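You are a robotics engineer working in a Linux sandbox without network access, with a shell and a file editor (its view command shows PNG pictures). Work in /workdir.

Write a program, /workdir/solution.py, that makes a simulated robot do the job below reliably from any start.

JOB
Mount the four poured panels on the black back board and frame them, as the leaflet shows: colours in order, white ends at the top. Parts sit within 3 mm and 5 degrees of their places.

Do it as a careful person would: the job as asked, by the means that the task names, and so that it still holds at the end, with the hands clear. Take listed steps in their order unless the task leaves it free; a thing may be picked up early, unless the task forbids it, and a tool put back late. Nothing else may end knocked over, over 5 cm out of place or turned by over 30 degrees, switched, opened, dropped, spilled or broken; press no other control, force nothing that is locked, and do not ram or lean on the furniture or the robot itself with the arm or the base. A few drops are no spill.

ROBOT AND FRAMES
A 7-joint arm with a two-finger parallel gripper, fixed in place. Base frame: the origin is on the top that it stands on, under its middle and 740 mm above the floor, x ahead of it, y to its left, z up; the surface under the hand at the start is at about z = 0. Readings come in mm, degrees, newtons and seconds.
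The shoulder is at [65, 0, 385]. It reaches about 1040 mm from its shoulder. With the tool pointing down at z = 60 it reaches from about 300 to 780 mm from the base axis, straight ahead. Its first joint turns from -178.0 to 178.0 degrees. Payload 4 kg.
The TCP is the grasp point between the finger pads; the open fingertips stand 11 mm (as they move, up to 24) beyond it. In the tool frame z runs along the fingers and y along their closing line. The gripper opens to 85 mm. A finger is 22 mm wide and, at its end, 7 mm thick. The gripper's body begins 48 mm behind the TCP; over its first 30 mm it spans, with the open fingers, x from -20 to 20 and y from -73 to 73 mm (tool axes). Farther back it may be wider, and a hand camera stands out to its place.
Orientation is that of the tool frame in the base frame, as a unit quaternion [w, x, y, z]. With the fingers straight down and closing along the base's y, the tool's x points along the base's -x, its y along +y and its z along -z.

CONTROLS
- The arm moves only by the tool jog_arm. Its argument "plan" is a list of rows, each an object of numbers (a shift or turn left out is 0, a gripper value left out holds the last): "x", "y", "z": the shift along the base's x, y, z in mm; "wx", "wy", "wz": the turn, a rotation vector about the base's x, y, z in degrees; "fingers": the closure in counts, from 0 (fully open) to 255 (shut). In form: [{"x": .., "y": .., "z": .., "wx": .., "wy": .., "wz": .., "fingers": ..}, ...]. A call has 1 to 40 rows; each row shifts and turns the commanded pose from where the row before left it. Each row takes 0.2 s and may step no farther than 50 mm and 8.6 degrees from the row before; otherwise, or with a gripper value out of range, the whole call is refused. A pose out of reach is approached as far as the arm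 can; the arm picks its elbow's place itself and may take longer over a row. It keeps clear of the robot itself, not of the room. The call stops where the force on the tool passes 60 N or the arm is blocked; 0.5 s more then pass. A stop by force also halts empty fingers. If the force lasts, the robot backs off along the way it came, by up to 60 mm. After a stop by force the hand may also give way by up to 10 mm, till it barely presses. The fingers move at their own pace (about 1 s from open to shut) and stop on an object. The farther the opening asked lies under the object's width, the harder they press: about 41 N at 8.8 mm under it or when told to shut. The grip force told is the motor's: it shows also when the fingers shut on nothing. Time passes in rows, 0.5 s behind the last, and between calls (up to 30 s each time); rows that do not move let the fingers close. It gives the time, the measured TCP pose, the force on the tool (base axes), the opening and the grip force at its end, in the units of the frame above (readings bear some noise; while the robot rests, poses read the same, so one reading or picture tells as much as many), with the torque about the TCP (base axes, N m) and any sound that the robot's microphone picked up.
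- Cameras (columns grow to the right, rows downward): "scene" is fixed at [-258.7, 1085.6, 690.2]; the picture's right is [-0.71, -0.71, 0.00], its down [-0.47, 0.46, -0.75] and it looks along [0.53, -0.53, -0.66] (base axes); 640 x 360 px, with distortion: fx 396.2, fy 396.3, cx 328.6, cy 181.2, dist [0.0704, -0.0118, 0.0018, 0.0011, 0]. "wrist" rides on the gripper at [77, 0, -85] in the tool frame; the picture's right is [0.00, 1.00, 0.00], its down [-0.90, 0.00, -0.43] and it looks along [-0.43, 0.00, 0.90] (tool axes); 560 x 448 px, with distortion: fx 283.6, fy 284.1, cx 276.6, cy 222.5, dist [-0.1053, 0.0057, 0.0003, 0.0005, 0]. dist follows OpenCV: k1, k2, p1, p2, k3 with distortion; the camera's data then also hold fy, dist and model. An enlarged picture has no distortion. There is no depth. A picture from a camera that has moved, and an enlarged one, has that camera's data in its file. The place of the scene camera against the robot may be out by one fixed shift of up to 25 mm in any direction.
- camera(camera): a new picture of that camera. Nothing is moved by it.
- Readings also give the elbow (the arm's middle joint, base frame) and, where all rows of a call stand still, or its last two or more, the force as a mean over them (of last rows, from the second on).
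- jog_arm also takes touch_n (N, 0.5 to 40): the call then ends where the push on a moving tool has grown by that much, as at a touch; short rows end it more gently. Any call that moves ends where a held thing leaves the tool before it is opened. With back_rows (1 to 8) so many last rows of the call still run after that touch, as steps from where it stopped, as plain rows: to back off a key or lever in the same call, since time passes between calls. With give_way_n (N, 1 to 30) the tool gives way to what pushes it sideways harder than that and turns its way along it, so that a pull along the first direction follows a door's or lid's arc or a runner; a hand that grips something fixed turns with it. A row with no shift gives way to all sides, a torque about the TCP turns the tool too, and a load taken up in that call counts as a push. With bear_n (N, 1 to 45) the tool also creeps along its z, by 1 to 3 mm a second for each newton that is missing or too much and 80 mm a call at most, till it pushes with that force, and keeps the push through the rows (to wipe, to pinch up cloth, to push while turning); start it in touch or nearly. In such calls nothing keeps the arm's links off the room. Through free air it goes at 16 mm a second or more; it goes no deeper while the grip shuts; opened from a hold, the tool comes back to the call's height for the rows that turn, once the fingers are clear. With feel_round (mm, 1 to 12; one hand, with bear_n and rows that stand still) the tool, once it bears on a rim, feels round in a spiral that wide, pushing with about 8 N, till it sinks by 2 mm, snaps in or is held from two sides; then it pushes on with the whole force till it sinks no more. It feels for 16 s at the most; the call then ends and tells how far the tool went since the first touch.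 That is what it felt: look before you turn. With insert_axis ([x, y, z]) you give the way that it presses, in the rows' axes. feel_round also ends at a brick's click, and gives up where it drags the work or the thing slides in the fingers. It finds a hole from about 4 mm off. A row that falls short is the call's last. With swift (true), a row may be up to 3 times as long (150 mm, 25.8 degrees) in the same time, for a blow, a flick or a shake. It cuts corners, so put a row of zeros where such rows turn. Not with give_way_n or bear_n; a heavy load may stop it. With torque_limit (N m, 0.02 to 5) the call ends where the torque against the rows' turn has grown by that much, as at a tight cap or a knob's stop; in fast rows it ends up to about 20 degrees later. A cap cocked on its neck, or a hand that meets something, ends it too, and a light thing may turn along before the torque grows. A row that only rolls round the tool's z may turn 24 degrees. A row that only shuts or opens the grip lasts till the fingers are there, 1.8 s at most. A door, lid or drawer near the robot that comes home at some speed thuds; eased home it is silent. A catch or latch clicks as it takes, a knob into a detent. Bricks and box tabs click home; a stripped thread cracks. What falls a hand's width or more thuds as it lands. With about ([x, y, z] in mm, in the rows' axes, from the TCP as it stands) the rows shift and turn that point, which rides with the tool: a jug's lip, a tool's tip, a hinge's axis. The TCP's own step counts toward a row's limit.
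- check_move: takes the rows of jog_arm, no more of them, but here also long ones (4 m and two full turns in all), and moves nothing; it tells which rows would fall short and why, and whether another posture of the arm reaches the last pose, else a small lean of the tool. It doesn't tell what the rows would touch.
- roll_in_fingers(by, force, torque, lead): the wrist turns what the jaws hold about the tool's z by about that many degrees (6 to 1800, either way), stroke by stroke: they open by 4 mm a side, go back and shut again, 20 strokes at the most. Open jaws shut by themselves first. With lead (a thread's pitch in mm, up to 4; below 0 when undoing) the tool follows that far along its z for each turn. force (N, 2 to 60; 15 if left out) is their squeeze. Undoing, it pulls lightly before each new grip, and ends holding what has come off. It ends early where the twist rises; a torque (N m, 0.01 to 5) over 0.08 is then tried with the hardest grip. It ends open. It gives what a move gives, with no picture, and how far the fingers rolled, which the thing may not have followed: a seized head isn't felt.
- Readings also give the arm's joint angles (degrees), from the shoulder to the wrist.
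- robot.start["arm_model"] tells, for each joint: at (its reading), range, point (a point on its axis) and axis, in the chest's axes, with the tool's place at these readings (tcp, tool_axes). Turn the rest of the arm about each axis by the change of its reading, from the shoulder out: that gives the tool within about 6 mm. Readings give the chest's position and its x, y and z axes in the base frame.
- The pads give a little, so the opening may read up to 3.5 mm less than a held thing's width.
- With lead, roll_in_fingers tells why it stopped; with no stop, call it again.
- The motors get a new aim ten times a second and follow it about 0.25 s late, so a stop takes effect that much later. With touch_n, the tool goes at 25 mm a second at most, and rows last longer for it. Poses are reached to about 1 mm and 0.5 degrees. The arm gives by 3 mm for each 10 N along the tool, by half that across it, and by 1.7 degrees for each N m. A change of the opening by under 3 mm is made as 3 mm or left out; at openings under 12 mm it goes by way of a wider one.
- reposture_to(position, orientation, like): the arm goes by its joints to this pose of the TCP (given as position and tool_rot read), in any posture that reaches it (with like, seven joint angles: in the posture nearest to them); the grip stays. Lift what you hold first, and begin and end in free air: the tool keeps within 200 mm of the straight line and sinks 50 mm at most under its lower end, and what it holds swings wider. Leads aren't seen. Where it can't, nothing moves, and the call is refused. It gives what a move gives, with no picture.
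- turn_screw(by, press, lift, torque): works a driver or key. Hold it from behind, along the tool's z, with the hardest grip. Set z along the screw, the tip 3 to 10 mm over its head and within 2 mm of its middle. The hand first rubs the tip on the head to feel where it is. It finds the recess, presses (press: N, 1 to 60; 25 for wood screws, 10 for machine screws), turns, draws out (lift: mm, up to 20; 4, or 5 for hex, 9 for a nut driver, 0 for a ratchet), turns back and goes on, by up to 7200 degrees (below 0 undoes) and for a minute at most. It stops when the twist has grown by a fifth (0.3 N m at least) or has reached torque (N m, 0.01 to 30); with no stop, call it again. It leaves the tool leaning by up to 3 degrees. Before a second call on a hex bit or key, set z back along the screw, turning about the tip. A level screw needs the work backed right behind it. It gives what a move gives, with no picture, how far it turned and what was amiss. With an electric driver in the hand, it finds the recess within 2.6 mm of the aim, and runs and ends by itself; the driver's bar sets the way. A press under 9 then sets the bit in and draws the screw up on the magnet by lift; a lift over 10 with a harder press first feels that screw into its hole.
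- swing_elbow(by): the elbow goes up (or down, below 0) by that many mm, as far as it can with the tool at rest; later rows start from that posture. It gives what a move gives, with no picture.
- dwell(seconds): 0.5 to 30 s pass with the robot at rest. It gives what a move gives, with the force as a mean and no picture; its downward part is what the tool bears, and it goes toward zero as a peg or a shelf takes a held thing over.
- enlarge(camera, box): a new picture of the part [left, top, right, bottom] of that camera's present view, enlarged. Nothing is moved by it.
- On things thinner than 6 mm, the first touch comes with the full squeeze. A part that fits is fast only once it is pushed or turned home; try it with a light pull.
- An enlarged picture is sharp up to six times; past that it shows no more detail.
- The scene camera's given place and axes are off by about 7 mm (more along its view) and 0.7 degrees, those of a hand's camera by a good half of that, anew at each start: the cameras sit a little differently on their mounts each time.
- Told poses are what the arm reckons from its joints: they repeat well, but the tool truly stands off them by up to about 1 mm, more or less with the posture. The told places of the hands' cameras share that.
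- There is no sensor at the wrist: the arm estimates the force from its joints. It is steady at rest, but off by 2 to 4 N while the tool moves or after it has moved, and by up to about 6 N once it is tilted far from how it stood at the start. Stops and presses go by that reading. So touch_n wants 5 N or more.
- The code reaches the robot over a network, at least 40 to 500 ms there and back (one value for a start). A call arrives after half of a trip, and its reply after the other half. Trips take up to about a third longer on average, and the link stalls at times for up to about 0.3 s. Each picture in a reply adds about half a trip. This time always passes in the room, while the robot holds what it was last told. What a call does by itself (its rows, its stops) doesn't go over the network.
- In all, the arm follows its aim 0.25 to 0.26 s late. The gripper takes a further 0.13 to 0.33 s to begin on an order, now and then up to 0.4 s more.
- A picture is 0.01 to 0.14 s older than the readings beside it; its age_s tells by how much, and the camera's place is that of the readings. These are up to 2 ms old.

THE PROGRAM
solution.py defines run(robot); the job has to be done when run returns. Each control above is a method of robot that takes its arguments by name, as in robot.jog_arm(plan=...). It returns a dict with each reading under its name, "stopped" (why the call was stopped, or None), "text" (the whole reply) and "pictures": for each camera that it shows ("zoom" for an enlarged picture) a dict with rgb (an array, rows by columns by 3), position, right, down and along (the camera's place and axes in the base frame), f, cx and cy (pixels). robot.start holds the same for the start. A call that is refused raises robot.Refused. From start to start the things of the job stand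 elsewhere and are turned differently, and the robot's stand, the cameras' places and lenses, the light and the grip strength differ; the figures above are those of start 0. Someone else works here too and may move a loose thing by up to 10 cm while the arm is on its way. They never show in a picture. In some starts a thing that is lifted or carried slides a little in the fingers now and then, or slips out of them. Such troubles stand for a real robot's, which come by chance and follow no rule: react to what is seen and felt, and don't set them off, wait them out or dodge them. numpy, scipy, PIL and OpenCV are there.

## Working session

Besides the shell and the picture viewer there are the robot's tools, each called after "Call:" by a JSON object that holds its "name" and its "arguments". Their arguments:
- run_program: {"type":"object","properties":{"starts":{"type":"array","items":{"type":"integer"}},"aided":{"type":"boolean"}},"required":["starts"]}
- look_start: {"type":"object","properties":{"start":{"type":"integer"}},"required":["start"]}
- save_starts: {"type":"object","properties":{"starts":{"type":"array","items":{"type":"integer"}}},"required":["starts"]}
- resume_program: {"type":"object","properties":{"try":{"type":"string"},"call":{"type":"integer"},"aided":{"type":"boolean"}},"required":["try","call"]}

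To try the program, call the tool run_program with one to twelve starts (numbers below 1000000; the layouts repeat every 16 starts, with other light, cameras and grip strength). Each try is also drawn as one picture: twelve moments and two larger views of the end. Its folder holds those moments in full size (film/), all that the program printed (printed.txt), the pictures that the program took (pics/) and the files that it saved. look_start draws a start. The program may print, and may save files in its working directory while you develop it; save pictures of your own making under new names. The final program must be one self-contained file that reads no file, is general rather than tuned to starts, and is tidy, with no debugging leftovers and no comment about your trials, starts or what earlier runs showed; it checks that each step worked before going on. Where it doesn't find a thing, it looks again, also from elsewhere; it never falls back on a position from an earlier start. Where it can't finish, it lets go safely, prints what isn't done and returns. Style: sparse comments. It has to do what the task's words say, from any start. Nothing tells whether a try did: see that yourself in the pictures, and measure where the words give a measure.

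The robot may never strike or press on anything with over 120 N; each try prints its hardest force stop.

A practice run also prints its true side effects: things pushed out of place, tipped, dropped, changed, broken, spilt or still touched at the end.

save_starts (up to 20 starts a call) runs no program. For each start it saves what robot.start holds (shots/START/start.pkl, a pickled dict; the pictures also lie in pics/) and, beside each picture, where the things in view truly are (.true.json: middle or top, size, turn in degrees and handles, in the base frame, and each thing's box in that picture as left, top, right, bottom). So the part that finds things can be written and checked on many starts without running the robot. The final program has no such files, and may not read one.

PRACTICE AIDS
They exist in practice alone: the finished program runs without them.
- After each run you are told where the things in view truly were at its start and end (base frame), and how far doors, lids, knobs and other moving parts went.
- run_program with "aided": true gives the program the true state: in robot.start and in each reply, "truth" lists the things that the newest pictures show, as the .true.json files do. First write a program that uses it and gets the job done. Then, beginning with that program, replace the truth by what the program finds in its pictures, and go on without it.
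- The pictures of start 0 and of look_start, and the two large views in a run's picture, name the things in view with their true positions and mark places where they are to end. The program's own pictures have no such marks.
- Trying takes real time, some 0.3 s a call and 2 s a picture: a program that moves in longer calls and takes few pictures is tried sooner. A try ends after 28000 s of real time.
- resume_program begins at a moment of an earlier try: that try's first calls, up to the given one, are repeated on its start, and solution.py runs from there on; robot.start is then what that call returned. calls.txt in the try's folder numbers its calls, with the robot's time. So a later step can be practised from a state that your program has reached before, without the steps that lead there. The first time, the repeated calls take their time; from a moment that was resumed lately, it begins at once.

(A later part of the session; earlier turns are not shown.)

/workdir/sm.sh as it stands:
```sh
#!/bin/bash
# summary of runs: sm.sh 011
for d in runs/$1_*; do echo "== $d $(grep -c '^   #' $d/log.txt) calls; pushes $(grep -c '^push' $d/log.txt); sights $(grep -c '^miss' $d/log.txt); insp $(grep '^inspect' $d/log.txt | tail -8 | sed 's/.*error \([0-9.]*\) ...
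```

Call:
{"name": "run_program", "arguments": {"starts": [3,7,9,10,12,13,14,15]}}

```text
start 3: the program ran to its end; ended at 433 s after 284 calls; force stops 0; side effects: none; picture: runs/013_start3/film.png
truly, at the start (base frame, mm): black back board middle [405.0, 350.0, 10.0], turned 166.0 degrees; long oak rail middle [398.0, -15.0, 20.0], turned 177.0 degrees; long oak rail middle [383.0, 86.0, 20.0], turned 178.0 degrees; short oak rail middle [381.0, 32.0, 20.0], turned -2.0 degrees; short oak rail middle [389.0, 162.0, 20.0], turned 159.0 degrees; teal poured panel middle [320.0, 675.0, 17.0], turned -90.0 degrees; purple poured panel middle [480.0, 575.0, 17.0], turned 90.0 degrees; pink poured panel middle [520.0, 711.0, 17.0], turned 32.0 degrees; gold poured panel middle [320.0, 575.0, 17.0], turned 90.0 degrees; rail board middle [382.0, 59.0, 5.0], turned 88.0 degrees; picture leaflet middle [95.0, 371.0, 133.0], turned 90.0 degrees; panel board middle [400.0, 625.0, 5.0], turned 90.0 degrees
truly, at the end (base frame, mm): black back board middle [406.0, 350.0, 10.0], turned 166.0 degrees; long oak rail middle [428.0, 434.0, 22.0], turned 166.0 degrees; long oak rail middle [385.0, 265.0, 22.0], turned -14.0 degrees; short oak rail middle [529.0, 319.0, 22.0], turned 76.0 degrees; short oak rail middle [284.0, 380.0, 22.0], turned -104.0 degrees; teal poured panel middle [487.0, 329.0, 19.0], turned 166.0 degrees; purple poured panel middle [434.0, 342.0, 19.0], turned 166.0 degrees; pink poured panel middle [379.0, 357.0, 19.0], turned 165.0 degrees; gold poured panel middle [325.0, 370.0, 19.0], turned 166.0 degrees; picture leaflet middle [95.0, 371.0, 133.0], turned 90.0 degrees; rail board middle [382.0, 59.0, 5.0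], turned 88.0 degrees; panel board middle [400.0, 625.0, 5.0], turned 90.0 degrees
truly, parts that move: gold bottle lid turns from 0 (shut) to 150 (open) degrees: 0 at the start, 0 to 0 on the way, 0 at the end; berry bottle lid turns from 0 (shut) to 150 (open) degrees: 0 at the start, 0 to 0 on the way, 0 at the end; violet bottle lid turns from 0 (shut) to 150 (open) degrees: 0 at the start, 0 to 0 on the way, 0 at the end
All four panels are mounted and framed.

start 7: the program ran to its end; ended at 377 s after 265 calls; force stops 0; side effects: none; picture: runs/013_start7/film.png
truly, at the start (base frame, mm): black back board middle [310.0, 470.0, 10.0], turned 180.0 degrees; long oak rail middle [671.0, 493.0, 20.0], turned -91.0 degrees; long oak rail middle [563.0, 496.0, 20.0], turned -91.0 degrees; short oak rail middle [621.0, 532.0, 20.0], turned -102.0 degrees; short oak rail middle [509.0, 497.0, 20.0], turned -91.0 degrees; teal poured panel middle [-73.0, 408.0, 17.0], turned -3.0 degrees; purple poured panel middle [94.0, 570.0, 17.0], turned -117.0 degrees; pink poured panel middle [-89.0, 568.0, 17.0], turned -22.0 degrees; gold poured panel middle [75.0, 420.0, 17.0], turned 180.0 degrees; panel board middle [25.0, 500.0, 5.0], turned 180.0 degrees; picture leaflet middle [432.0, 207.0, 133.0], turned 177.0 degrees
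truly, at the end (base frame, mm): black back board middle [312.0, 470.0, 10.0], turned -180.0 degrees; long oak rail middle [312.0, 557.0, 22.0], turned 180.0 degrees; long oak rail middle [312.0, 383.0, 22.0], turned 0.0 degrees; short oak rail middle [186.0, 469.0, 22.0], turned -90.0 degrees; short oak rail middle [439.0, 470.0, 22.0], turned 91.0 degrees; teal poured panel middle [396.0, 470.0, 19.0], turned -180.0 degrees; purple poured panel middle [340.0, 470.0, 19.0], turned -180.0 degrees; pink poured panel middle [284.0, 469.0, 19.0], turned -180.0 degrees; gold poured panel middle [228.0, 469.0, 19.0], turned -180.0 degrees; picture leaflet middle [432.0, 207.0, 133.0], turned 177.0 degrees; panel board middle [25.0, 500.0, 5.0], turned 180.0 degrees; rail board middle [590.0, 495.0, 5.0], turned 179.0 degrees
truly, parts that move: medium pump slides from 0 (shut) to 18 (open) mm: -0 at the start, -0 to -0 on the way, -0 at the end; gold bottle lid turns from 0 (shut) to 150 (open) degrees: 0 at the start, 0 to 0 on the way, 0 at the end; berry bottle lid turns from 0 (shut) to 150 (open) degrees: 0 at the start, 0 to 0 on the way, 0 at the end; teal bottle lid turns from 0 (shut) to 150 (open) degrees: 0 at the start, 0 to 0 on the way, 0 at the end
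All four panels are mounted and framed.

start 9: the program ran to its end; ended at 476 s after 325 calls; force stops 0; side effects: none; picture: runs/013_start9/film.png
truly, at the start (base frame, mm): black back board middle [303.0, 450.0, 10.0], turned -177.0 degrees; long oak rail middle [674.0, 491.0, 20.0], turned -89.0 degrees; long oak rail middle [566.0, 490.0, 20.0], turned -89.0 degrees; short oak rail middle [620.0, 491.0, 20.0], turned 91.0 degrees; short oak rail middle [487.0, 457.0, 20.0], turned -100.0 degrees; teal poured panel middle [-2.0, 423.0, 17.0], turned 15.0 degrees; purple poured panel middle [129.0, 639.0, 17.0], turned 103.0 degrees; pink poured panel middle [-59.0, 618.0, 17.0], turned 89.0 degrees; gold poured panel middle [75.0, 420.0, 17.0], turned 180.0 degrees; picture leaflet middle [388.0, 176.0, 133.0], turned 172.0 degrees; rail board middle [593.0, 490.0, 5.0], turned -179.0 degrees; panel board middle [25.0, 500.0, 5.0], turned 180.0 degrees
truly, at the end (base frame, mm): black back board middle [300.0, 446.0, 10.0], turned -177.0 degrees; long oak rail middle [295.0, 533.0, 22.0], turned -177.0 degrees; long oak rail middle [305.0, 359.0, 22.0], turned 3.0 degrees; short oak rail middle [173.0, 439.0, 22.0], turned -87.0 degrees; short oak rail middle [427.0, 454.0, 22.0], turned 93.0 degrees; teal poured panel middle [384.0, 451.0, 19.0], turned -177.0 degrees; purple poured panel middle [328.0, 448.0, 19.0], turned -177.0 degrees; pink poured panel middle [272.0, 444.0, 19.0], turned -176.0 degrees; gold poured panel middle [216.0, 441.0, 19.0], turned -177.0 degrees; picture leaflet middle [388.0, 176.0, 133.0], turned 172.0 degrees; panel board middle [25.0, 500.0, 5.0], turned 180.0 degrees; rail board middle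 [593.0, 490.0, 5.0], turned -179.0 degrees
truly, parts that move: medium pump slides from 0 (shut) to 18 (open) mm: -0 at the start, -0 to -0 on the way, -0 at the end; gold bottle lid turns from 0 (shut) to 150 (open) degrees: 0 at the start, 0 to 0 on the way, 0 at the end; berry bottle lid turns from 0 (shut) to 150 (open) degrees: 0 at the start, 0 to 0 on the way, 0 at the end
All four panels are mounted and framed.

start 10: the program ran to its end; ended at 530 s after 308 calls; force stops 0; side effects: none; picture: runs/013_start10/film.png
truly, at the start (base frame, mm): black back board middle [504.0, 290.0, 10.0], turned 159.0 degrees; long oak rail middle [543.0, -76.0, 20.0], turned -167.0 degrees; long oak rail middle [480.0, 39.0, 20.0], turned -179.0 degrees; short oak rail middle [493.0, -15.0, 20.0], turned 1.0 degrees; short oak rail middle [479.0, 93.0, 20.0], turned -179.0 degrees; teal poured panel middle [420.0, 625.0, 17.0], turned -90.0 degrees; purple poured panel middle [631.0, 506.0, 17.0], turned 3.0 degrees; pink poured panel middle [581.0, 660.0, 17.0], turned 125.0 degrees; gold poured panel middle [420.0, 525.0, 17.0], turned 90.0 degrees; rail board middle [480.0, 12.0, 5.0], turned 91.0 degrees
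truly, at the end (base frame, mm): black back board middle [505.0, 288.0, 10.0], turned 159.0 degrees; long oak rail middle [537.0, 369.0, 22.0], turned 158.0 degrees; long oak rail middle [473.0, 207.0, 22.0], turned -22.0 degrees; short oak rail middle [387.0, 335.0, 22.0], turned -111.0 degrees; short oak rail middle [623.0, 242.0, 22.0], turned 68.0 degrees; teal poured panel middle [583.0, 257.0, 19.0], turned 159.0 degrees; purple poured panel middle [531.0, 278.0, 19.0], turned 159.0 degrees; pink poured panel middle [479.0, 299.0, 19.0], turned 158.0 degrees; gold poured panel middle [427.0, 319.0, 19.0], turned 159.0 degrees; rail board middle [480.0, 12.0, 5.0], turned 91.0 degrees; panel board middle [500.0, 575.0, 5.0], turned 90.0 degrees; picture leaflet middle [50.0, 449.0, 133.0], turned 69.0 degrees
truly, parts that move: gold bottle lid turns from 0 (shut) to 150 (open) degrees: 0 at the start, 0 to 0 on the way, 0 at the end; berry bottle lid turns from 0 (shut) to 150 (open) degrees: 0 at the start, 0 to 0 on the way, 0 at the end; medium pump slides from 0 (shut) to 18 (open) mm: -0 at the start, -0 to -0 on the way, -0 at the end
All four panels are mounted and framed.

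start 12: the program ran to its end; ended at 369 s after 294 calls; force stops 0; side effects: none; picture: runs/013_start12/film.png
truly, at the start (base frame, mm): black back board middle [370.0, 340.0, 10.0], turned 90.0 degrees; long oak rail middle [424.0, -22.0, 20.0], turned 5.0 degrees; long oak rail middle [404.0, 95.0, 20.0], turned -180.0 degrees; short oak rail middle [404.0, 41.0, 20.0], turned 0.0 degrees; short oak rail middle [445.0, 135.0, 20.0], turned 0.0 degrees; teal poured panel middle [302.0, 673.0, 17.0], turned -85.0 degrees; purple poured panel middle [538.0, 585.0, 17.0], turned 7.0 degrees; pink poured panel middle [489.0, 719.0, 17.0], turned 109.0 degrees; gold poured panel middle [326.0, 571.0, 17.0], turned -161.0 degrees; picture leaflet middle [93.0, 378.0, 133.0], turned 92.0 degrees; panel board middle [386.0, 630.0, 5.0], turned 95.0 degrees
truly, at the end (base frame, mm): black back board middle [370.0, 338.0, 10.0], turned 90.0 degrees; long oak rail middle [457.0, 338.0, 22.0], turned 90.0 degrees; long oak rail middle [283.0, 339.0, 22.0], turned -90.0 degrees; short oak rail middle [370.0, 212.0, 22.0], turned 0.0 degrees; short oak rail middle [370.0, 466.0, 22.0], turned -180.0 degrees; teal poured panel middle [370.0, 255.0, 19.0], turned 90.0 degrees; purple poured panel middle [370.0, 310.0, 19.0], turned 90.0 degrees; pink poured panel middle [370.0, 366.0, 19.0], turned 90.0 degrees; gold poured panel middle [369.0, 422.0, 19.0], turned 90.0 degrees; picture leaflet middle [93.0, 378.0, 133.0], turned 92.0 degrees; panel board middle [386.0, 630.0, 5.0], turned 95.0 degrees; rail board middle [404.0, 68.0, 5.0], turned 90.0 degrees
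truly, parts that move: gold bottle lid turns from 0 (shut) to 150 (open) degrees: 0 at the start, 0 to 0 on the way, 0 at the end; berry bottle lid turns from 0 (shut) to 150 (open) degrees: 0 at the start, 0 to 0 on the way, 0 at the end; violet bottle lid turns from 0 (shut) to 150 (open) degrees: 0 at the start, 0 to 0 on the way, 0 at the end
All four panels are mounted and framed.

start 13: the program ran to its end; ended at 427 s after 279 calls; force stops 0; side effects: none; picture: runs/013_start13/film.png
truly, at the start (base frame, mm): black back board middle [309.0, 471.0, 10.0], turned -83.0 degrees; long oak rail middle [675.0, 504.0, 20.0], turned 100.0 degrees; long oak rail middle [557.0, 512.0, 20.0], turned -91.0 degrees; short oak rail middle [611.0, 511.0, 20.0], turned 89.0 degrees; short oak rail middle [503.0, 513.0, 20.0], turned -91.0 degrees; teal poured panel middle [-50.0, 401.0, 17.0], turned -3.0 degrees; purple poured panel middle [124.0, 626.0, 17.0], turned 170.0 degrees; pink poured panel middle [6.0, 616.0, 17.0], turned -154.0 degrees; gold poured panel middle [97.0, 421.0, 17.0], turned -176.0 degrees; panel board middle [41.0, 497.0, 5.0], turned -176.0 degrees; picture leaflet middle [431.0, 172.0, 133.0], turned -173.0 degrees
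truly, at the end (base frame, mm): black back board middle [309.0, 471.0, 10.0], turned -83.0 degrees; long oak rail middle [223.0, 460.0, 22.0], turned -83.0 degrees; long oak rail middle [395.0, 481.0, 22.0], turned 97.0 degrees; short oak rail middle [324.0, 345.0, 22.0], turned 7.0 degrees; short oak rail middle [293.0, 597.0, 22.0], turned -173.0 degrees; teal poured panel middle [298.0, 554.0, 19.0], turned -83.0 degrees; purple poured panel middle [305.0, 499.0, 19.0], turned -83.0 degrees; pink poured panel middle [313.0, 443.0, 19.0], turned -83.0 degrees; gold poured panel middle [319.0, 388.0, 19.0], turned -83.0 degrees; picture leaflet middle [431.0, 172.0, 133.0], turned -173.0 degrees; rail board middle [584.0, 512.0, 5.0], turned 179.0 degrees; panel board middle [41.0, 497.0, 5.0], turned -176.0 degrees
truly, parts that move: medium pump slides from 0 (shut) to 18 (open) mm: -0 at the start, -0 to -0 on the way, -0 at the end; gold bottle lid turns from 0 (shut) to 150 (open) degrees: 0 at the start, 0 to 0 on the way, 0 at the end
All four panels are mounted and framed.

start 14: the program ran to its end; ended at 387 s after 279 calls; force stops 0; side effects: none; picture: runs/013_start14/film.png
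truly, at the start (base frame, mm): black back board middle [518.0, 161.0, 10.0], turned -159.0 degrees; long oak rail middle [761.0, -124.0, 20.0], turned -135.0 degrees; long oak rail middle [684.0, -48.0, 20.0], turned -135.0 degrees; short oak rail middle [701.0, -120.0, 20.0], turned 48.0 degrees; short oak rail middle [677.0, 56.0, 20.0], turned 58.0 degrees; teal poured panel middle [191.0, 314.0, 17.0], turned -48.0 degrees; purple poured panel middle [417.0, 342.0, 17.0], turned -39.0 degrees; pink poured panel middle [329.0, 478.0, 17.0], turned 132.0 degrees; gold poured panel middle [265.0, 221.0, 17.0], turned 135.0 degrees; picture leaflet middle [376.0, -131.0, 133.0], turned 134.0 degrees; rail board middle [704.0, -67.0, 5.0], turned 135.0 degrees
truly, at the end (base frame, mm): black back board middle [518.0, 162.0, 10.0], turned -159.0 degrees; long oak rail middle [488.0, 243.0, 22.0], turned -160.0 degrees; long oak rail middle [548.0, 80.0, 22.0], turned 21.0 degrees; short oak rail middle [399.0, 117.0, 22.0], turned -69.0 degrees; short oak rail middle [637.0, 206.0, 22.0], turned 110.0 degrees; teal poured panel middle [596.0, 191.0, 19.0], turned -159.0 degrees; purple poured panel middle [544.0, 171.0, 19.0], turned -159.0 degrees; pink poured panel middle [492.0, 152.0, 19.0], turned -159.0 degrees; gold poured panel middle [440.0, 132.0, 19.0], turned -159.0 degrees; picture leaflet middle [376.0, -131.0, 133.0], turned 134.0 degrees; rail board middle [704.0, -67.0, 5.0], turned 135.0 degrees; panel board middle [283.0, 331.0, 5.0], turned 132.0 degrees
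truly, parts that move: gold bottle lid turns from 0 (shut) to 150 (open) degrees: 0 at the start, 0 to 0 on the way, 0 at the end; berry bottle lid turns from 0 (shut) to 150 (open) degrees: 0 at the start, 0 to 0 on the way, 0 at the end
All four panels are mounted and framed.

start 15: the program ran to its end; ended at 866 s after 421 calls; force stops 0; side effects: none; picture: runs/013_start15/film.png
truly, at the start (base frame, mm): black back board middle [395.0, 277.0, 10.0], turned 179.0 degrees; long oak rail middle [400.0, -76.0, 20.0], turned 180.0 degrees; long oak rail middle [400.0, 32.0, 20.0], turned 180.0 degrees; short oak rail middle [400.0, -22.0, 20.0], turned 0.0 degrees; short oak rail middle [363.0, 111.0, 20.0], turned 19.0 degrees; teal poured panel middle [309.0, 602.0, 17.0], turned -84.0 degrees; purple poured panel middle [540.0, 529.0, 17.0], turned -4.0 degrees; pink poured panel middle [468.0, 652.0, 17.0], turned 83.0 degrees; gold poured panel middle [298.0, 478.0, 17.0], turned -91.0 degrees; panel board middle [394.0, 561.0, 5.0], turned 96.0 degrees; rail board middle [400.0, 5.0, 5.0], turned 90.0 degrees; picture leaflet middle [104.0, 379.0, 133.0], turned 90.0 degrees
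truly, at the end (base frame, mm): black back board middle [395.0, 277.0, 10.0], turned 179.0 degrees; long oak rail middle [400.0, -76.0, 20.0], turned 180.0 degrees; long oak rail middle [400.0, 32.0, 20.0], turned 180.0 degrees; short oak rail middle [400.0, -22.0, 20.0], turned 0.0 degrees; short oak rail middle [364.0, 108.0, 20.0], turned 10.0 degrees; teal poured panel middle [525.0, 112.0, 17.0], turned 89.0 degrees; purple poured panel middle [540.0, 529.0, 17.0], turned -4.0 degrees; pink poured panel middle [468.0, 652.0, 17.0], turned 83.0 degrees; gold poured panel middle [298.0, 478.0, 17.0], turned -91.0 degrees; rail board middle [400.0, 5.0, 5.0], turned 90.0 degrees; arm board middle [380.0, -30.0, -285.0], turned 90.0 degrees
truly, parts that move: gold bottle lid turns from 0 (shut) to 150 (open) degrees: 0 at the start, 0 to 0 on the way, 0 at the end; medium pump slides from 0 (shut) to 18 (open) mm: -0 at the start, -0 to -0 on the way, -0 at the end
Stopped: stopped in row 9: the arm was blocked (upper arm on something outside); the commanded pose is now the measured one
Not mounted: teal panel, purple panel, pink panel, gold panel, long rail, long rail, short rail, short rail
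```

```bash
cd /workdir; ./sm.sh 013 120 9 | cut -c1-150; grep -v '^travel\|^locate\|^stock' runs/013_start15/log.txt | sed -n 28,100p | cut -c1-215
```

```text
== runs/013_start10 308 calls; pushes 10; sights 22; insp 1.1 0.4 0.6 0.9 0.8 1.8 1.6 1.1 
   pink: set_down cost 32 [421.01 595.93  17.  ] 179.97 bend 37 roll -72
   long: push 6 height 11.1
== runs/013_start12 294 calls; pushes 8; sights 31; insp 0.9 1.0 1.1 0.7 1.4 1.2 1.7 1.5 
   pink: set_down cost 24 [452.51 557.01  17.  ] -175.02 bend 15 roll -67
== runs/013_start13 279 calls; pushes 9; sights 25; insp 0.6 0.5 0.3 1.2 1.4 2.0 1.1 2.3 
   long: set_down cost 15 [541.31 472.07  20.  ] -91.26 bend 31 roll 52
   short: push 6 height 12.6
== runs/013_start14 279 calls; pushes 8; sights 19; insp 0.4 0.7 0.2 0.5 1.8 1.9 2.5 2.2 
   pink: TROUBLE stopped in row 13: the held thing left the tool; the commanded pose is now the measured one
   short: TROUBLE the fingers met something
== runs/013_start15 421 calls; pushes 0; sights 0; insp 
   teal: TROUBLE the fingers did not close on the part
   teal: set_down cost 18 [533.82  90.94  25.02] 0.04 bend 99 roll -37
   teal: TROUBLE stopped in row 16: the held thing left the tool; the commanded pose is now the measured one
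   teal: set_down cost 28 [533.45  90.94  31.19] 0.04 bend 66 roll 22
   teal: TROUBLE stopped in row 10: the arm was blocked (upper arm on something outside); the commanded pose is now the measured 
   teal: TROUBLE there is no free spot for the part
   teal: set_down cost 4 [479.47  85.9   17.  ] 0.04 bend 26 roll -11
   teal: TROUBLE the part was not found
   teal: TROUBLE the part was not found
== runs/013_start3 284 calls; pushes 8; sights 21; insp 1.9 0.5 0.7 1.1 0.9 1.8 1.5 1.1 
   teal: TROUBLE the fingers did not close on the part
   pink: set_down cost 39 [458.51 584.77  17.  ] 120.38 bend 40 roll 88
== runs/013_start7 265 calls; pushes 8; sights 20; insp 2.1 0.4 0.6 1.6 2.4 2.0 1.8 1.9 
   gold: TROUBLE the fingers did not close on the part
   long:    #178 jog 34  t 245.60 [637.9, 440.0, 205.5] F [1.5, -1.2, -0.2] w 85.10 0.00 J [38, 78, 12, 1, -11, 99, -81] Ez 463  
== runs/013_start9 325 calls; pushes 15; sights 34; insp 1.1 0.9 0.7 0.8 1.5 1.1 1.4 1.3 
   purple: TROUBLE stopped in row 5: the held thing left the tool; the commanded pose is now the measured one
   long: set_down cost 12 [551.36 468.71  20.  ] 90.88 bend 23 roll 60
   long: push 6 height 8.9
   long: push 9 height 9.2
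   long: push 6 height 8.6
   long: push 9 height 8.2
   long: push 6 height 10.4
   long: push 9 height 10.3
   short: push 6 height 4.1
cal view 0.98 [ 0.21  0.01 -0.03 -0.05 -0.03 -0.02]
cal error 0.09 [ 1.6  -0.57 -0.9  -0.21  0.4  -0.31]
leaflet 0.27 needed 0.13 182.08 377.33 0.00
trays ([405.08   7.33], [390.15 563.38])
board [395.08 277.33] 179.45 mount [ 1.6  -0.57 -0.9  -0.21  0.4  -0.31] grey (-0.04, -0.09)
   #18 jog 9  t 22.50 [392.7, 6.8, 305.2] F [1.1, -1.1, -0.8] w 85.30 0.10 J [21, 10, 24, 115, -6, 54, 7] Ez 798  
   #19 camera wrist
tray [-5.55 -1.49 -0.71 -0.   -0.01  0.04] 0.87
   #20 jog 15  t 29.10 [383.8, 553.3, 303.6] F [1.4, -1.7, -0.6] w 85.30 0.10 J [60, 51, 2, 44, -1, 83, 0] Ez 647  
   #21 camera wrist
tray [ 2.97 -2.09 -0.34  0.01  0.01  0.47] 0.82
===== teal
   #22 jog 5  t 34.10 [296.1, 575.4, 206.5] F [0.5, -0.6, 0.1] w 85.30 0.10 J [67, 52, 0, 60, 0, 66, 0] Ez 641  
   #23 camera wrist
   #24 enlarge (190, 74, 361, 208)
find teal grade 0.89 [308.26 601.85  16.27] yaw 6.5 slope 0.0
   #25 camera scene
leaflet 0.20 needed 0.24 178.08 214.33 3.00
grasp mount (180.00, 0.00, 0.00, 0.00, 0.00, 3.00) opening 56.50 cost 6 slack 51 roll 119 margin 51
   #26 jog 16  t 42.50 [308.2, 602.1, 119.4] F [0.9, 0.3, -0.2] w 85.30 0.00 J [58, 65, -24, 54, 24, 64, 106] Ez 561  
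   #27 jog 1  t 43.90 [308.2, 602.0, 119.3] F [0.8, 0.3, -0.3] w 56.30 0.10 J [58, 65, -24, 54, 24, 64, 106] Ez 561  
   #28 camera wrist
hover [ 0.02  0.49  1.27 -0.   -0.02 -0.06] share 0.94
   #29 jog 4  t 45.30 [307.6, 601.8, 61.6] F [0.8, -0.8, 0.7] w 56.30 0.00 J [58, 70, -23, 55, 26, 58, 105] Ez 530  
   #30 jog 7 {'touch_n': 8} t 47.30 [308.0, 604.2, 38.1] F [0.5, -0.6, 4.2] w 56.80 1.30 J [59, 72, -23, 54, 26, 57, 104] Ez 515  
   #31 jog 3 {'touch_n': 8} t 48.40 [308.1, 603.6, 38.1] F [-1.2, -0.7, 8.0] w 56.80 1.90 J [58, 72, -23, 54, 26, 57, 105] Ez 512  
at grasp [-0.01  1.27 -3.04  0.12  0.1  -0.12]
   #32 jog 1  t 50.20 [309.4, 601.3, 32.5] F [0.3, 0.7, 1.3] w 0.00 15.90 J [58, 72, -23, 54, 26, 56, 105] Ez 512  
   #33 jog 1  t 51.70 [308.9, 600.7, 31.4] F [0.5, 0.4, 0.0] w 56.80 0.00 J [58, 72, -23, 55, 26, 56, 105] Ez 512  
TROUBLE the fingers did not close on the part
   #34 jog 4  t 53.10 [308.5, 601.2, 110.7] F [0.3, -0.3, -0.2] w 56.80 0.20 J [57, 65, -25, 55, 25, 63, 106] Ez 558  
   #35 jog 1  t 54.50 [308.5, 601.3, 110.8] F [0.3, -0.3, -0.3] w 84.70 0.10 J [57, 65, -25, 55, 25, 63, 106] Ez 559  
   #36 jog 16  t 58.20 [296.4, 574.2, 206.9] F [0.7, 0.0, 0.5] w 84.70 0.10 J [67, 52, 0, 61, 0, 66, 0] Ez 643  
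   #37 camera wrist
   #38 enlarge (190, 74, 360, 208)
find teal grade 0.03 [300.24 596.65  17.07] yaw 7.2 slope 0.0
   #39 jog 4  t 64.20 [304.2, 589.8, 304.8] F [0.0, 0.8, 0.9] w 84.70 0.10 J [67, 50, 0, 46, 0, 83, 0] Ez 650  
   #40 camera wrist
tray [ 0.4   0.47 -0.27 -0.    0.01  0.01] 0.85
   #41 jog 4  t 70.70 [311.8, 529.2, 219.3] F [1.3, -0.9, -0.2] w 84.70 0.00 J [64, 46, 0, 70, 0, 62, 0] Ez 673  
   #42 camera wrist
   #43 enlarge (198, 82, 357, 206)
find teal grade 0.83 [325.49 555.42  30.27] yaw 7.8 slope 90.0
   #44 camera scene
leaflet 0.24 needed 0.28 183.08 378.33 1.00
grasp turn over (0.00, 45.00, 0.00, 0.00, 0.00, 20.75) opening 31.00 cost 3 slack 61 roll -53 margin 61
   #45 jog 9  t 77.50 [370.7, 561.3, 140.3] F [1.4, -1.0, -0.6] w 84.70 0.10 J [66, 60, 14, 58, -14, 63, -45] Ez 592  
   #46 jog 1  t 79.10 [370.5, 561.2, 140.3] F [1.0, -0.4, -0.5] w 31.30 0.10 J [66, 60, 14, 58, -14, 63, -45] Ez 593  
   #47 camera wrist
hover [ 0.18  0.3  -0.28  0.01  0.09 -0.01] share 0.92
   #48 jog 4  t 80.60 [370.0, 561.8, 80.8] F [-0.2, 0.1, 0.5] w 31.30 0.00 J [66, 64, 13, 59, -14, 56, -44] Ez 563  
   #49 jog 7 {'touch_n': 8} t 82.50 [370.4, 562.2, 54.9] F [1.0, -0.2, 0.2] w 31.30 0.00 J [66, 67, 13, 59, -14, 54, -44] Ez 546  
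at grasp [ 0.22 -0.27  0.2   0.12  0.15 -0.13]
   #50 jog 1  t 83.70 [370.5, 562.2, 55.0] F [1.0, -0.4, 0.4] w 15.90 25.30 J [66, 67, 13, 59, -14, 54, -44] Ez 546  
   #51 jog 8  t 85.80 [371.0, 561.9, 123.7] F [0.2, -0.6, -0.6] w 15.90 25.70 J [66, 61, 13, 59, -13, 61, -45] Ez 585  
   #52 camera wrist
hold 0.91 steady [-0.31 -0.01 -0.78 -0.   -0.12  0.02] from first [-0.31 -0.01 -0.78 -0.   -0.12  0.02]
set_down cost 18 [533.82  90.94  25.02] 0.04 bend 99 roll -37
   #53 jog 19  t 89.70 [546.2, 184.2, 111.8] F [-0.5, 0.1, -0.2] w 0.00 18.60 J [54, 78, 32, 54, 10, 85, -38] Ez 467 stopped in row 16: the held thing left the tool; the commanded pose is now the measured on {'stopp
TROUBLE stopped in row 16: the held thing left the tool; the commanded pose is now the measured one
   #54 jog 1  t 90.40 [546.1, 184.3, 111.7] F [-0.4, 0.4, 0.2] w 0.00 18.30 J [54, 78, 32, 54, 10, 85, -38] Ez 466  
   #55 jog 1  t 91.20 [546.1, 184.3, 111.7] F [-0.4, 0.3, 0.2] w 0.00 19.30 J [54, 78, 32, 54, 10, 85, -38] Ez 466  
   #56 jog 1  t 92.30 [546.1, 184.3, 111.7] F [-0.5, 0.3, 0.3] w 13.90 0.00 J [54, 78, 32, 54, 10, 85, -38] Ez 466  
   #57 jog 1  t 94.10 [546.1, 184.3, 111.7] F [-0.5, 0.3, 0.2] w 85.30 0.10 J [54, 78, 32, 54, 10, 85, -38] Ez 466  
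   #58 jog 11  t 96.80 [473.3, 153.7, 288.6] F [1.0, -0.5, -0.6] w 85.30 0.10 J [29, 24, 13, 98, -6, 57, 6] Ez 767  
   #59 camera wrist
   #60 enlarge (243, 36, 345, 184)
find teal grade 0.62 [501.17 151.26  14.96] yaw 0.0 slope 180.0
   #61 camera scene
leaflet 0.27 needed 0.31 182.08 377.33 0.00
grasp turn over (0.00, 45.00, 0.00, 0.00, 0.00, 8.00) opening 56.50 cost 1 slack 193 roll -17 margin 193
   #62 jog 6  t 103.20 [546.1, 150.4, 121.9] F [1.7, -0.5, 0.7] w 85.30 0.00 J [26, 47, 15, 93, -18, 42, -1] Ez 668  
   #63 jog 1  t 104.60 [545.9, 150.5, 121.9] F [1.7, -0.6, 0.7] w 56.00 0.10 J [26, 47, 15, 93, -18, 42, -1] Ez 668  
```

View /workdir/runs/013_start15/film.png

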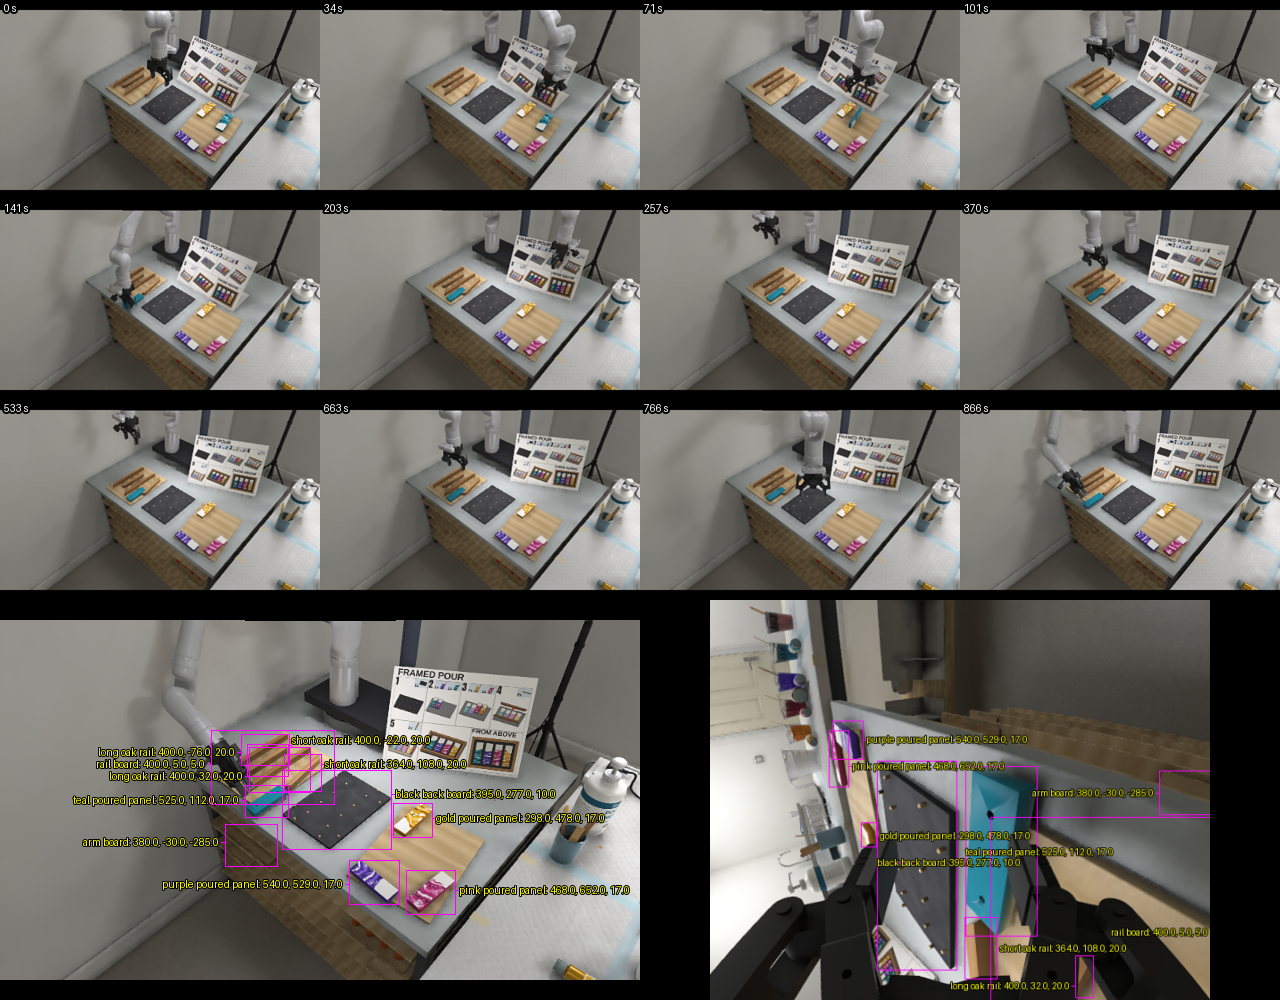

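```bash
cd /workdir && grep -v '^locate\|^stock\|camera wrist' runs/013_start15/log.txt | awk '/^   #64 /{p=1} p' | sed -n 1,95p | cut -c1-175
```

```text
(no output)
```

```bash
cd /workdir && awk '/^   #64 /{p=1} p' runs/013_start15/log.txt | grep -v '^locate\|^stock\|camera wrist\|enlarge\|^tray' | sed -n 1,80p | cut -c1-165; grep -A0 '^stock' runs/013_start15/log.txt | sed -n 7,10p | cut -c1-330
```

```text
hover [-0.14  0.77  4.16 -0.    0.09  0.04] share 0.84
   #65 jog 4  t 106.00 [546.3, 150.8, 58.8] F [-0.4, -0.3, -0.3] w 56.00 0.00 J [25, 54, 13, 94, -19, 34, -1] Ez 630  
   #66 jog 7 {'touch_n': 8} t 108.00 [545.6, 150.4, 34.6] F [0.4, -1.2, 0.3] w 56.00 0.00 J [24, 56, 12, 94, -20, 31, 0] Ez 614  
at grasp [-0.39  0.08 -1.21  0.35  0.13 -0.01]
   #67 jog 1  t 109.90 [545.6, 150.3, 34.5] F [0.8, -1.3, 0.1] w 42.00 25.20 J [24, 56, 12, 94, -20, 30, 0] Ez 614  
   #68 jog 5  t 111.60 [545.8, 149.8, 73.3] F [1.0, 0.2, -0.4] w 42.00 25.60 J [25, 52, 13, 94, -19, 35, -1] Ez 639  
hold 0.99 steady [-1.43 -0.05  0.88  0.   -0.03 -0.22] from first [-1.43 -0.05  0.88  0.   -0.03 -0.22]
set_down cost 28 [533.45  90.94  31.19] 0.04 bend 66 roll 22
travel room 116 (0.00, 0.00, (0, 1))
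   #70 jog 10  t 115.00 [576.3, 78.1, 78.8] F [1.9, 0.2, -1.1] w 42.00 25.30 J [-32, 75, -23, 79, -36, 59, 49] Ez 496 stopped in row 10: the arm was blocked (upper a
TROUBLE stopped in row 10: the arm was blocked (upper arm on something outside); the commanded pose is now the measured one
   #71 jog 1  t 115.70 [576.1, 78.1, 78.6] F [1.8, 0.2, -1.1] w 42.00 25.00 J [-32, 75, -23, 79, -36, 59, 49] Ez 496  {'stops so far': 1}
   #72 jog 2  t 116.70 [576.1, 78.1, 78.6] F [1.9, 0.2, -1.1] w 42.00 25.20 J [-32, 75, -23, 79, -36, 59, 49] Ez 496  {'stops so far': 1}
   #73 jog 1  t 118.30 [576.1, 78.1, 78.6] F [1.9, 0.2, -1.1] w 42.00 25.30 J [-32, 75, -23, 79, -36, 59, 49] Ez 496  {'stops so far': 1}
   #74 jog 2  t 119.30 [576.1, 78.1, 78.6] F [1.8, 0.2, -1.1] w 42.00 25.10 J [-32, 75, -23, 79, -36, 59, 49] Ez 496  {'stops so far': 1}
   #75 jog 4  t 120.70 [575.8, 78.6, 50.1] F [1.7, -0.4, -0.1] w 42.00 25.40 J [-32, 78, -22, 77, -36, 58, 50] Ez 472  {'stops so far': 1}
   #76 jog 11 {'touch_n': 6} t 122.50 [576.5, 78.5, 44.9] F [1.9, -0.1, 1.1] w 42.00 25.30 J [-32, 79, -22, 76, -35, 58, 50] Ez 466 stopped in row 6: the force on th
   #77 jog 1  t 123.80 [576.4, 78.5, 44.9] F [1.8, 0.0, 0.4] w 56.00 0.10 J [-32, 79, -22, 76, -35, 58, 50] Ez 466  {'stops so far': 1}
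   #78 jog 3  t 125.00 [576.2, 77.9, 110.1] F [1.2, -1.0, 0.9] w 56.00 0.00 J [-32, 71, -23, 80, -36, 60, 47] Ez 522  {'stops so far': 1}
   #79 jog 1  t 126.30 [576.2, 77.9, 109.9] F [1.1, -1.0, 0.9] w 85.30 0.10 J [-32, 71, -23, 80, -36, 60, 47] Ez 521  {'stops so far': 1}
travel room 157 (0.00, 0.00, (0, 1))
   #80 jog 10  t 128.90 [501.1, 93.7, 223.3] F [1.1, -0.6, -1.4] w 85.30 0.00 J [14, 31, 4, 101, -2, 47, 3] Ez 745  {'stops so far': 1}
find teal grade 0.56 [529.94 118.92   8.48] yaw 0.8 slope 180.0
   #83 camera scene
leaflet 0.27 needed 0.31 182.08 377.33 0.00
grasp turn over (0.00, 45.00, 0.00, 0.00, 0.00, 8.00) opening 56.50 cost 1 slack 173 roll -12 margin 173
travel room 173 (0.00, 0.00, (0, 1))
   #84 jog 5  t 134.50 [575.4, 119.5, 115.0] F [0.2, -0.6, -0.9] w 85.30 0.00 J [16, 49, 6, 88, -7, 42, -6] Ez 658  {'stops so far': 1}
   #85 jog 1  t 135.80 [575.4, 119.0, 115.7] F [0.3, -0.5, -0.1] w 56.00 0.00 J [16, 49, 6, 89, -7, 42, -6] Ez 659  {'stops so far': 1}
hover [ 0.96  0.23 -2.09  0.01 -0.02 -0.53] share 0.46
   #87 jog 4  t 137.30 [575.8, 120.5, 59.2] F [0.7, -0.8, 0.5] w 56.00 0.10 J [16, 55, 5, 89, -7, 35, -5] Ez 624  {'stops so far': 1}
   #88 jog 7 {'touch_n': 8} t 139.30 [576.3, 120.0, 33.1] F [0.0, -0.5, 1.5] w 56.00 0.00 J [16, 58, 5, 88, -7, 33, -5] Ez 605  {'stops so far': 1}
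at grasp [ 0.4  -0.21 -0.02 -0.23 -0.2  -0.01]
   #89 jog 1  t 141.10 [576.3, 119.9, 33.2] F [-0.1, -0.5, 1.5] w 42.00 25.60 J [16, 58, 5, 88, -7, 33, -5] Ez 605  {'stops so far': 1}
   #90 jog 5  t 142.70 [576.7, 119.7, 71.4] F [0.6, -0.8, -1.0] w 42.00 25.30 J [16, 54, 5, 88, -7, 37, -5] Ez 631  {'stops so far': 1}
hold 0.91 SLID 0.55 [-1.06 -0.29 -6.76 -0.    0.47 -0.4 ] from first [-1.06 -0.29 -6.76 -0.    0.47 -0.4 ]
TROUBLE there is no free spot for the part
   #92 jog 1  t 143.60 [576.6, 119.7, 71.1] F [0.6, -0.8, -1.0] w 42.00 25.60 J [16, 54, 5, 88, -7, 37, -5] Ez 631  {'stops so far': 1}
   #93 jog 2  t 144.50 [576.6, 119.7, 71.2] F [0.5, -0.8, -1.0] w 42.00 25.90 J [16, 54, 5, 88, -7, 37, -5] Ez 631  {'stops so far': 1}
set_down cost 4 [479.47  85.9   17.  ] 0.04 bend 26 roll -11
travel room 190 (0.00, 0.00, (0, 1))
   #94 jog 4  t 146.20 [525.6, 85.4, 70.0] F [1.2, -0.4, -0.8] w 42.00 25.30 J [13, 50, 4, 100, -7, 30, -4] Ez 652  {'stops so far': 1}
hold 0.96 steady [-0.39 -0.11 -0.05 -0.    0.    0.08] from first [-0.39 -0.11 -0.05 -0.    0.    0.08]
   #96 jog 3  t 147.40 [525.4, 85.6, 51.5] F [1.6, 0.1, 1.7] w 42.00 25.70 J [12, 52, 4, 100, -7, 28, -3] Ez 641  {'stops so far': 1}
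   #97 jog 17 {'touch_n': 6} t 150.20 [525.9, 85.5, 34.8] F [0.6, -0.5, -0.9] w 42.00 25.20 J [13, 54, 4, 100, -8, 25, -4] Ez 629 stopped in row 11: the force on the
   #98 jog 1  t 151.40 [526.1, 85.3, 34.9] F [1.5, 0.1, 0.1] w 56.30 0.00 J [12, 54, 3, 100, -8, 25, -3] Ez 629  {'stops so far': 1}
   #99 jog 4  t 152.80 [525.5, 84.8, 110.4] F [1.1, -0.7, 0.1] w 56.30 0.00 J [13, 45, 5, 100, -7, 34, -4] Ez 680  {'stops so far': 1}
   #100 jog 1  t 154.10 [525.5, 84.9, 110.3] F [1.2, -0.6, 0.2] w 85.30 0.00 J [13, 45, 5, 100, -7, 34, -4] Ez 680  {'stops so far': 1}
travel room 145 (0.00, 0.00, (0, 1))
   #101 jog 5  t 155.70 [450.6, 81.0, 210.0] F [0.5, 0.0, 0.3] w 85.30 0.00 J [14, 27, 3, 111, -1, 40, 1] Ez 757  {'stops so far': 1}
find teal grade 0.44 [528.    86.15  17.96] yaw -0.4 slope 0.0
travel room 163 (0.00, 0.00, (0, 1))
   #104 jog 4  t 161.00 [466.8, 84.0, 304.6] F [1.1, -0.8, 0.2] w 85.30 0.10 J [13, 20, 3, 101, -1, 58, 1] Ez 779  {'stops so far': 1}
travel room 145 (0.00, 0.00, (0, 1))
   #106 jog 4  t 166.20 [450.2, 80.6, 207.3] F [0.5, -0.2, 0.5] w 85.30 0.10 J [13, 27, 2, 112, -1, 40, 1] Ez 757  {'stops so far': 1}
find teal grade 0.44 [527.58  86.3   17.75] yaw -0.4 slope 0.0
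travel room 124 (0.00, 0.00, (0, 1))
   #109 jog 5  t 171.70 [387.0, 5.9, 304.6] F [1.1, -1.2, 0.1] w 85.30 0.00 J [6, 9, 6, 116, -1, 53, 2] Ez 799  {'stops so far': 1}
travel room 125 (0.00, 0.00, (0, 1))
   #111 jog 5  t 177.40 [450.0, 81.6, 206.4] F [0.9, -0.3, -0.3] w 85.30 0.00 J [13, 27, 2, 112, -1, 39, 1] Ez 756  {'stops so far': 1}
find teal grade 0.44 [527.38  86.19  18.05] yaw -0.4 slope 0.0
travel room 22 (0.00, 0.00, (0, 1))
   #114 jog 14  t 185.00 [387.1, 550.2, 304.1] F [1.8, -0.5, -0.8] w 85.30 0.10 J [56, 51, -8, 44, 7, 83, -3] Ez 647  {'stops so far': 1}
travel room 21 (0.00, 0.00, (0, 1))
   #116 jog 8  t 191.60 [178.3, 429.6, 208.0] F [0.8, -0.4, 0.0] w 85.30 0.00 J [64, 33, -14, 102, 10, 45, -9] Ez 738  {'stops so far': 1}
find teal grade 0.38 [186.89 457.23  16.57] yaw 22.7 slope 0.0
travel room -56 (0.00, 0.00, (0, 1))
   #119 jog 5  t 198.30 [38.0, 480.1, 198.2] F [2.8, -0.5, 1.5] w 85.50 0.70 J [80, 38, -18, 95, 14, 48, -12] Ez 716  {'stops so far': 1}
find teal grade 0.12 [ 65.54 506.87  16.91] yaw -0.7 slope 0.0
travel room -49 (0.00, 0.00, (0, 1))
   #122 jog 12  t 206.40 [386.3, 268.2, 303.3] F [0.0, 0.4, -0.8] w 85.30 0.00 J [36, 21, -4, 100, 2, 58, -1] Ez 776  {'stops so far': 1}
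travel room 145 (0.00, 0.00, (0, 1))
   #124 jog 7  t 212.80 [449.8, 81.4, 208.0] F [0.9, -0.1, 0.1] w 85.30 0.10 J [15, 27, 5, 112, -4, 40, 4] Ez 757  {'stops so far': 1}
find teal grade 0.44 [527.86  85.95  17.79] yaw -0.4 slope 0.0
travel room 35 (0.00, 0.00, (0, 1))
   #127 jog 9  t 219.10 [660.9, 262.2, 302.1] F [0.4, -0.1, 0.3] w 85.30 0.20 J [24, 49, 3, 50, -2, 75, 1] Ez 659  {'stops so far': 1}
travel room 67 (0.00, 0.00, (0, 1))
   #129 jog 9  t 224.50 [449.3, 80.7, 207.5] F [0.5, 0.6, 0.6] w 85.30 0.00 J [16, 27, 6, 112, -4, 40, 4] Ez 758  {'stops so far': 1}
find teal grade 0.44 [527.5   86.05  17.89] yaw -0.4 slope 0.0
travel room 48 (0.00, 0.00, (0, 1))
stock ((purple, 0.91, [541. 530.  17.]), (purple, 0.37, [537. 477.  17.]), (pink, 0.88, [469. 653.  16.]), (pink, 0.63, [519. 647.   9.]), (gold, 0.50, [261. 479.  17.]), (gold, 0.89, [298. 478.  17.]), (long, 0.32, [ 81. 425.  20.]), (long, 0.28, [178. 428.  20.]), (short, 0.31, [106. 545.  20.]), (short, 0.37, [124. 383.  -4.]
--
stock ((teal, 0.85, [325. 555.  29.]), (teal, 0.26, [272. 530.  17.]), (purple, 0.87, [541. 530.  17.]), (purple, 0.34, [537. 479.  17.]), (pink, 0.88, [468. 653.  17.]), (pink, 0.60, [515. 647.  18.]), (gold, 0.51, [260. 479.  17.]), (gold, 0.85, [298. 479.  17.]), (long, 0.26, [181. 463.  12.]), (short, 0.30, [ 92. 448.  20.])
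--
```

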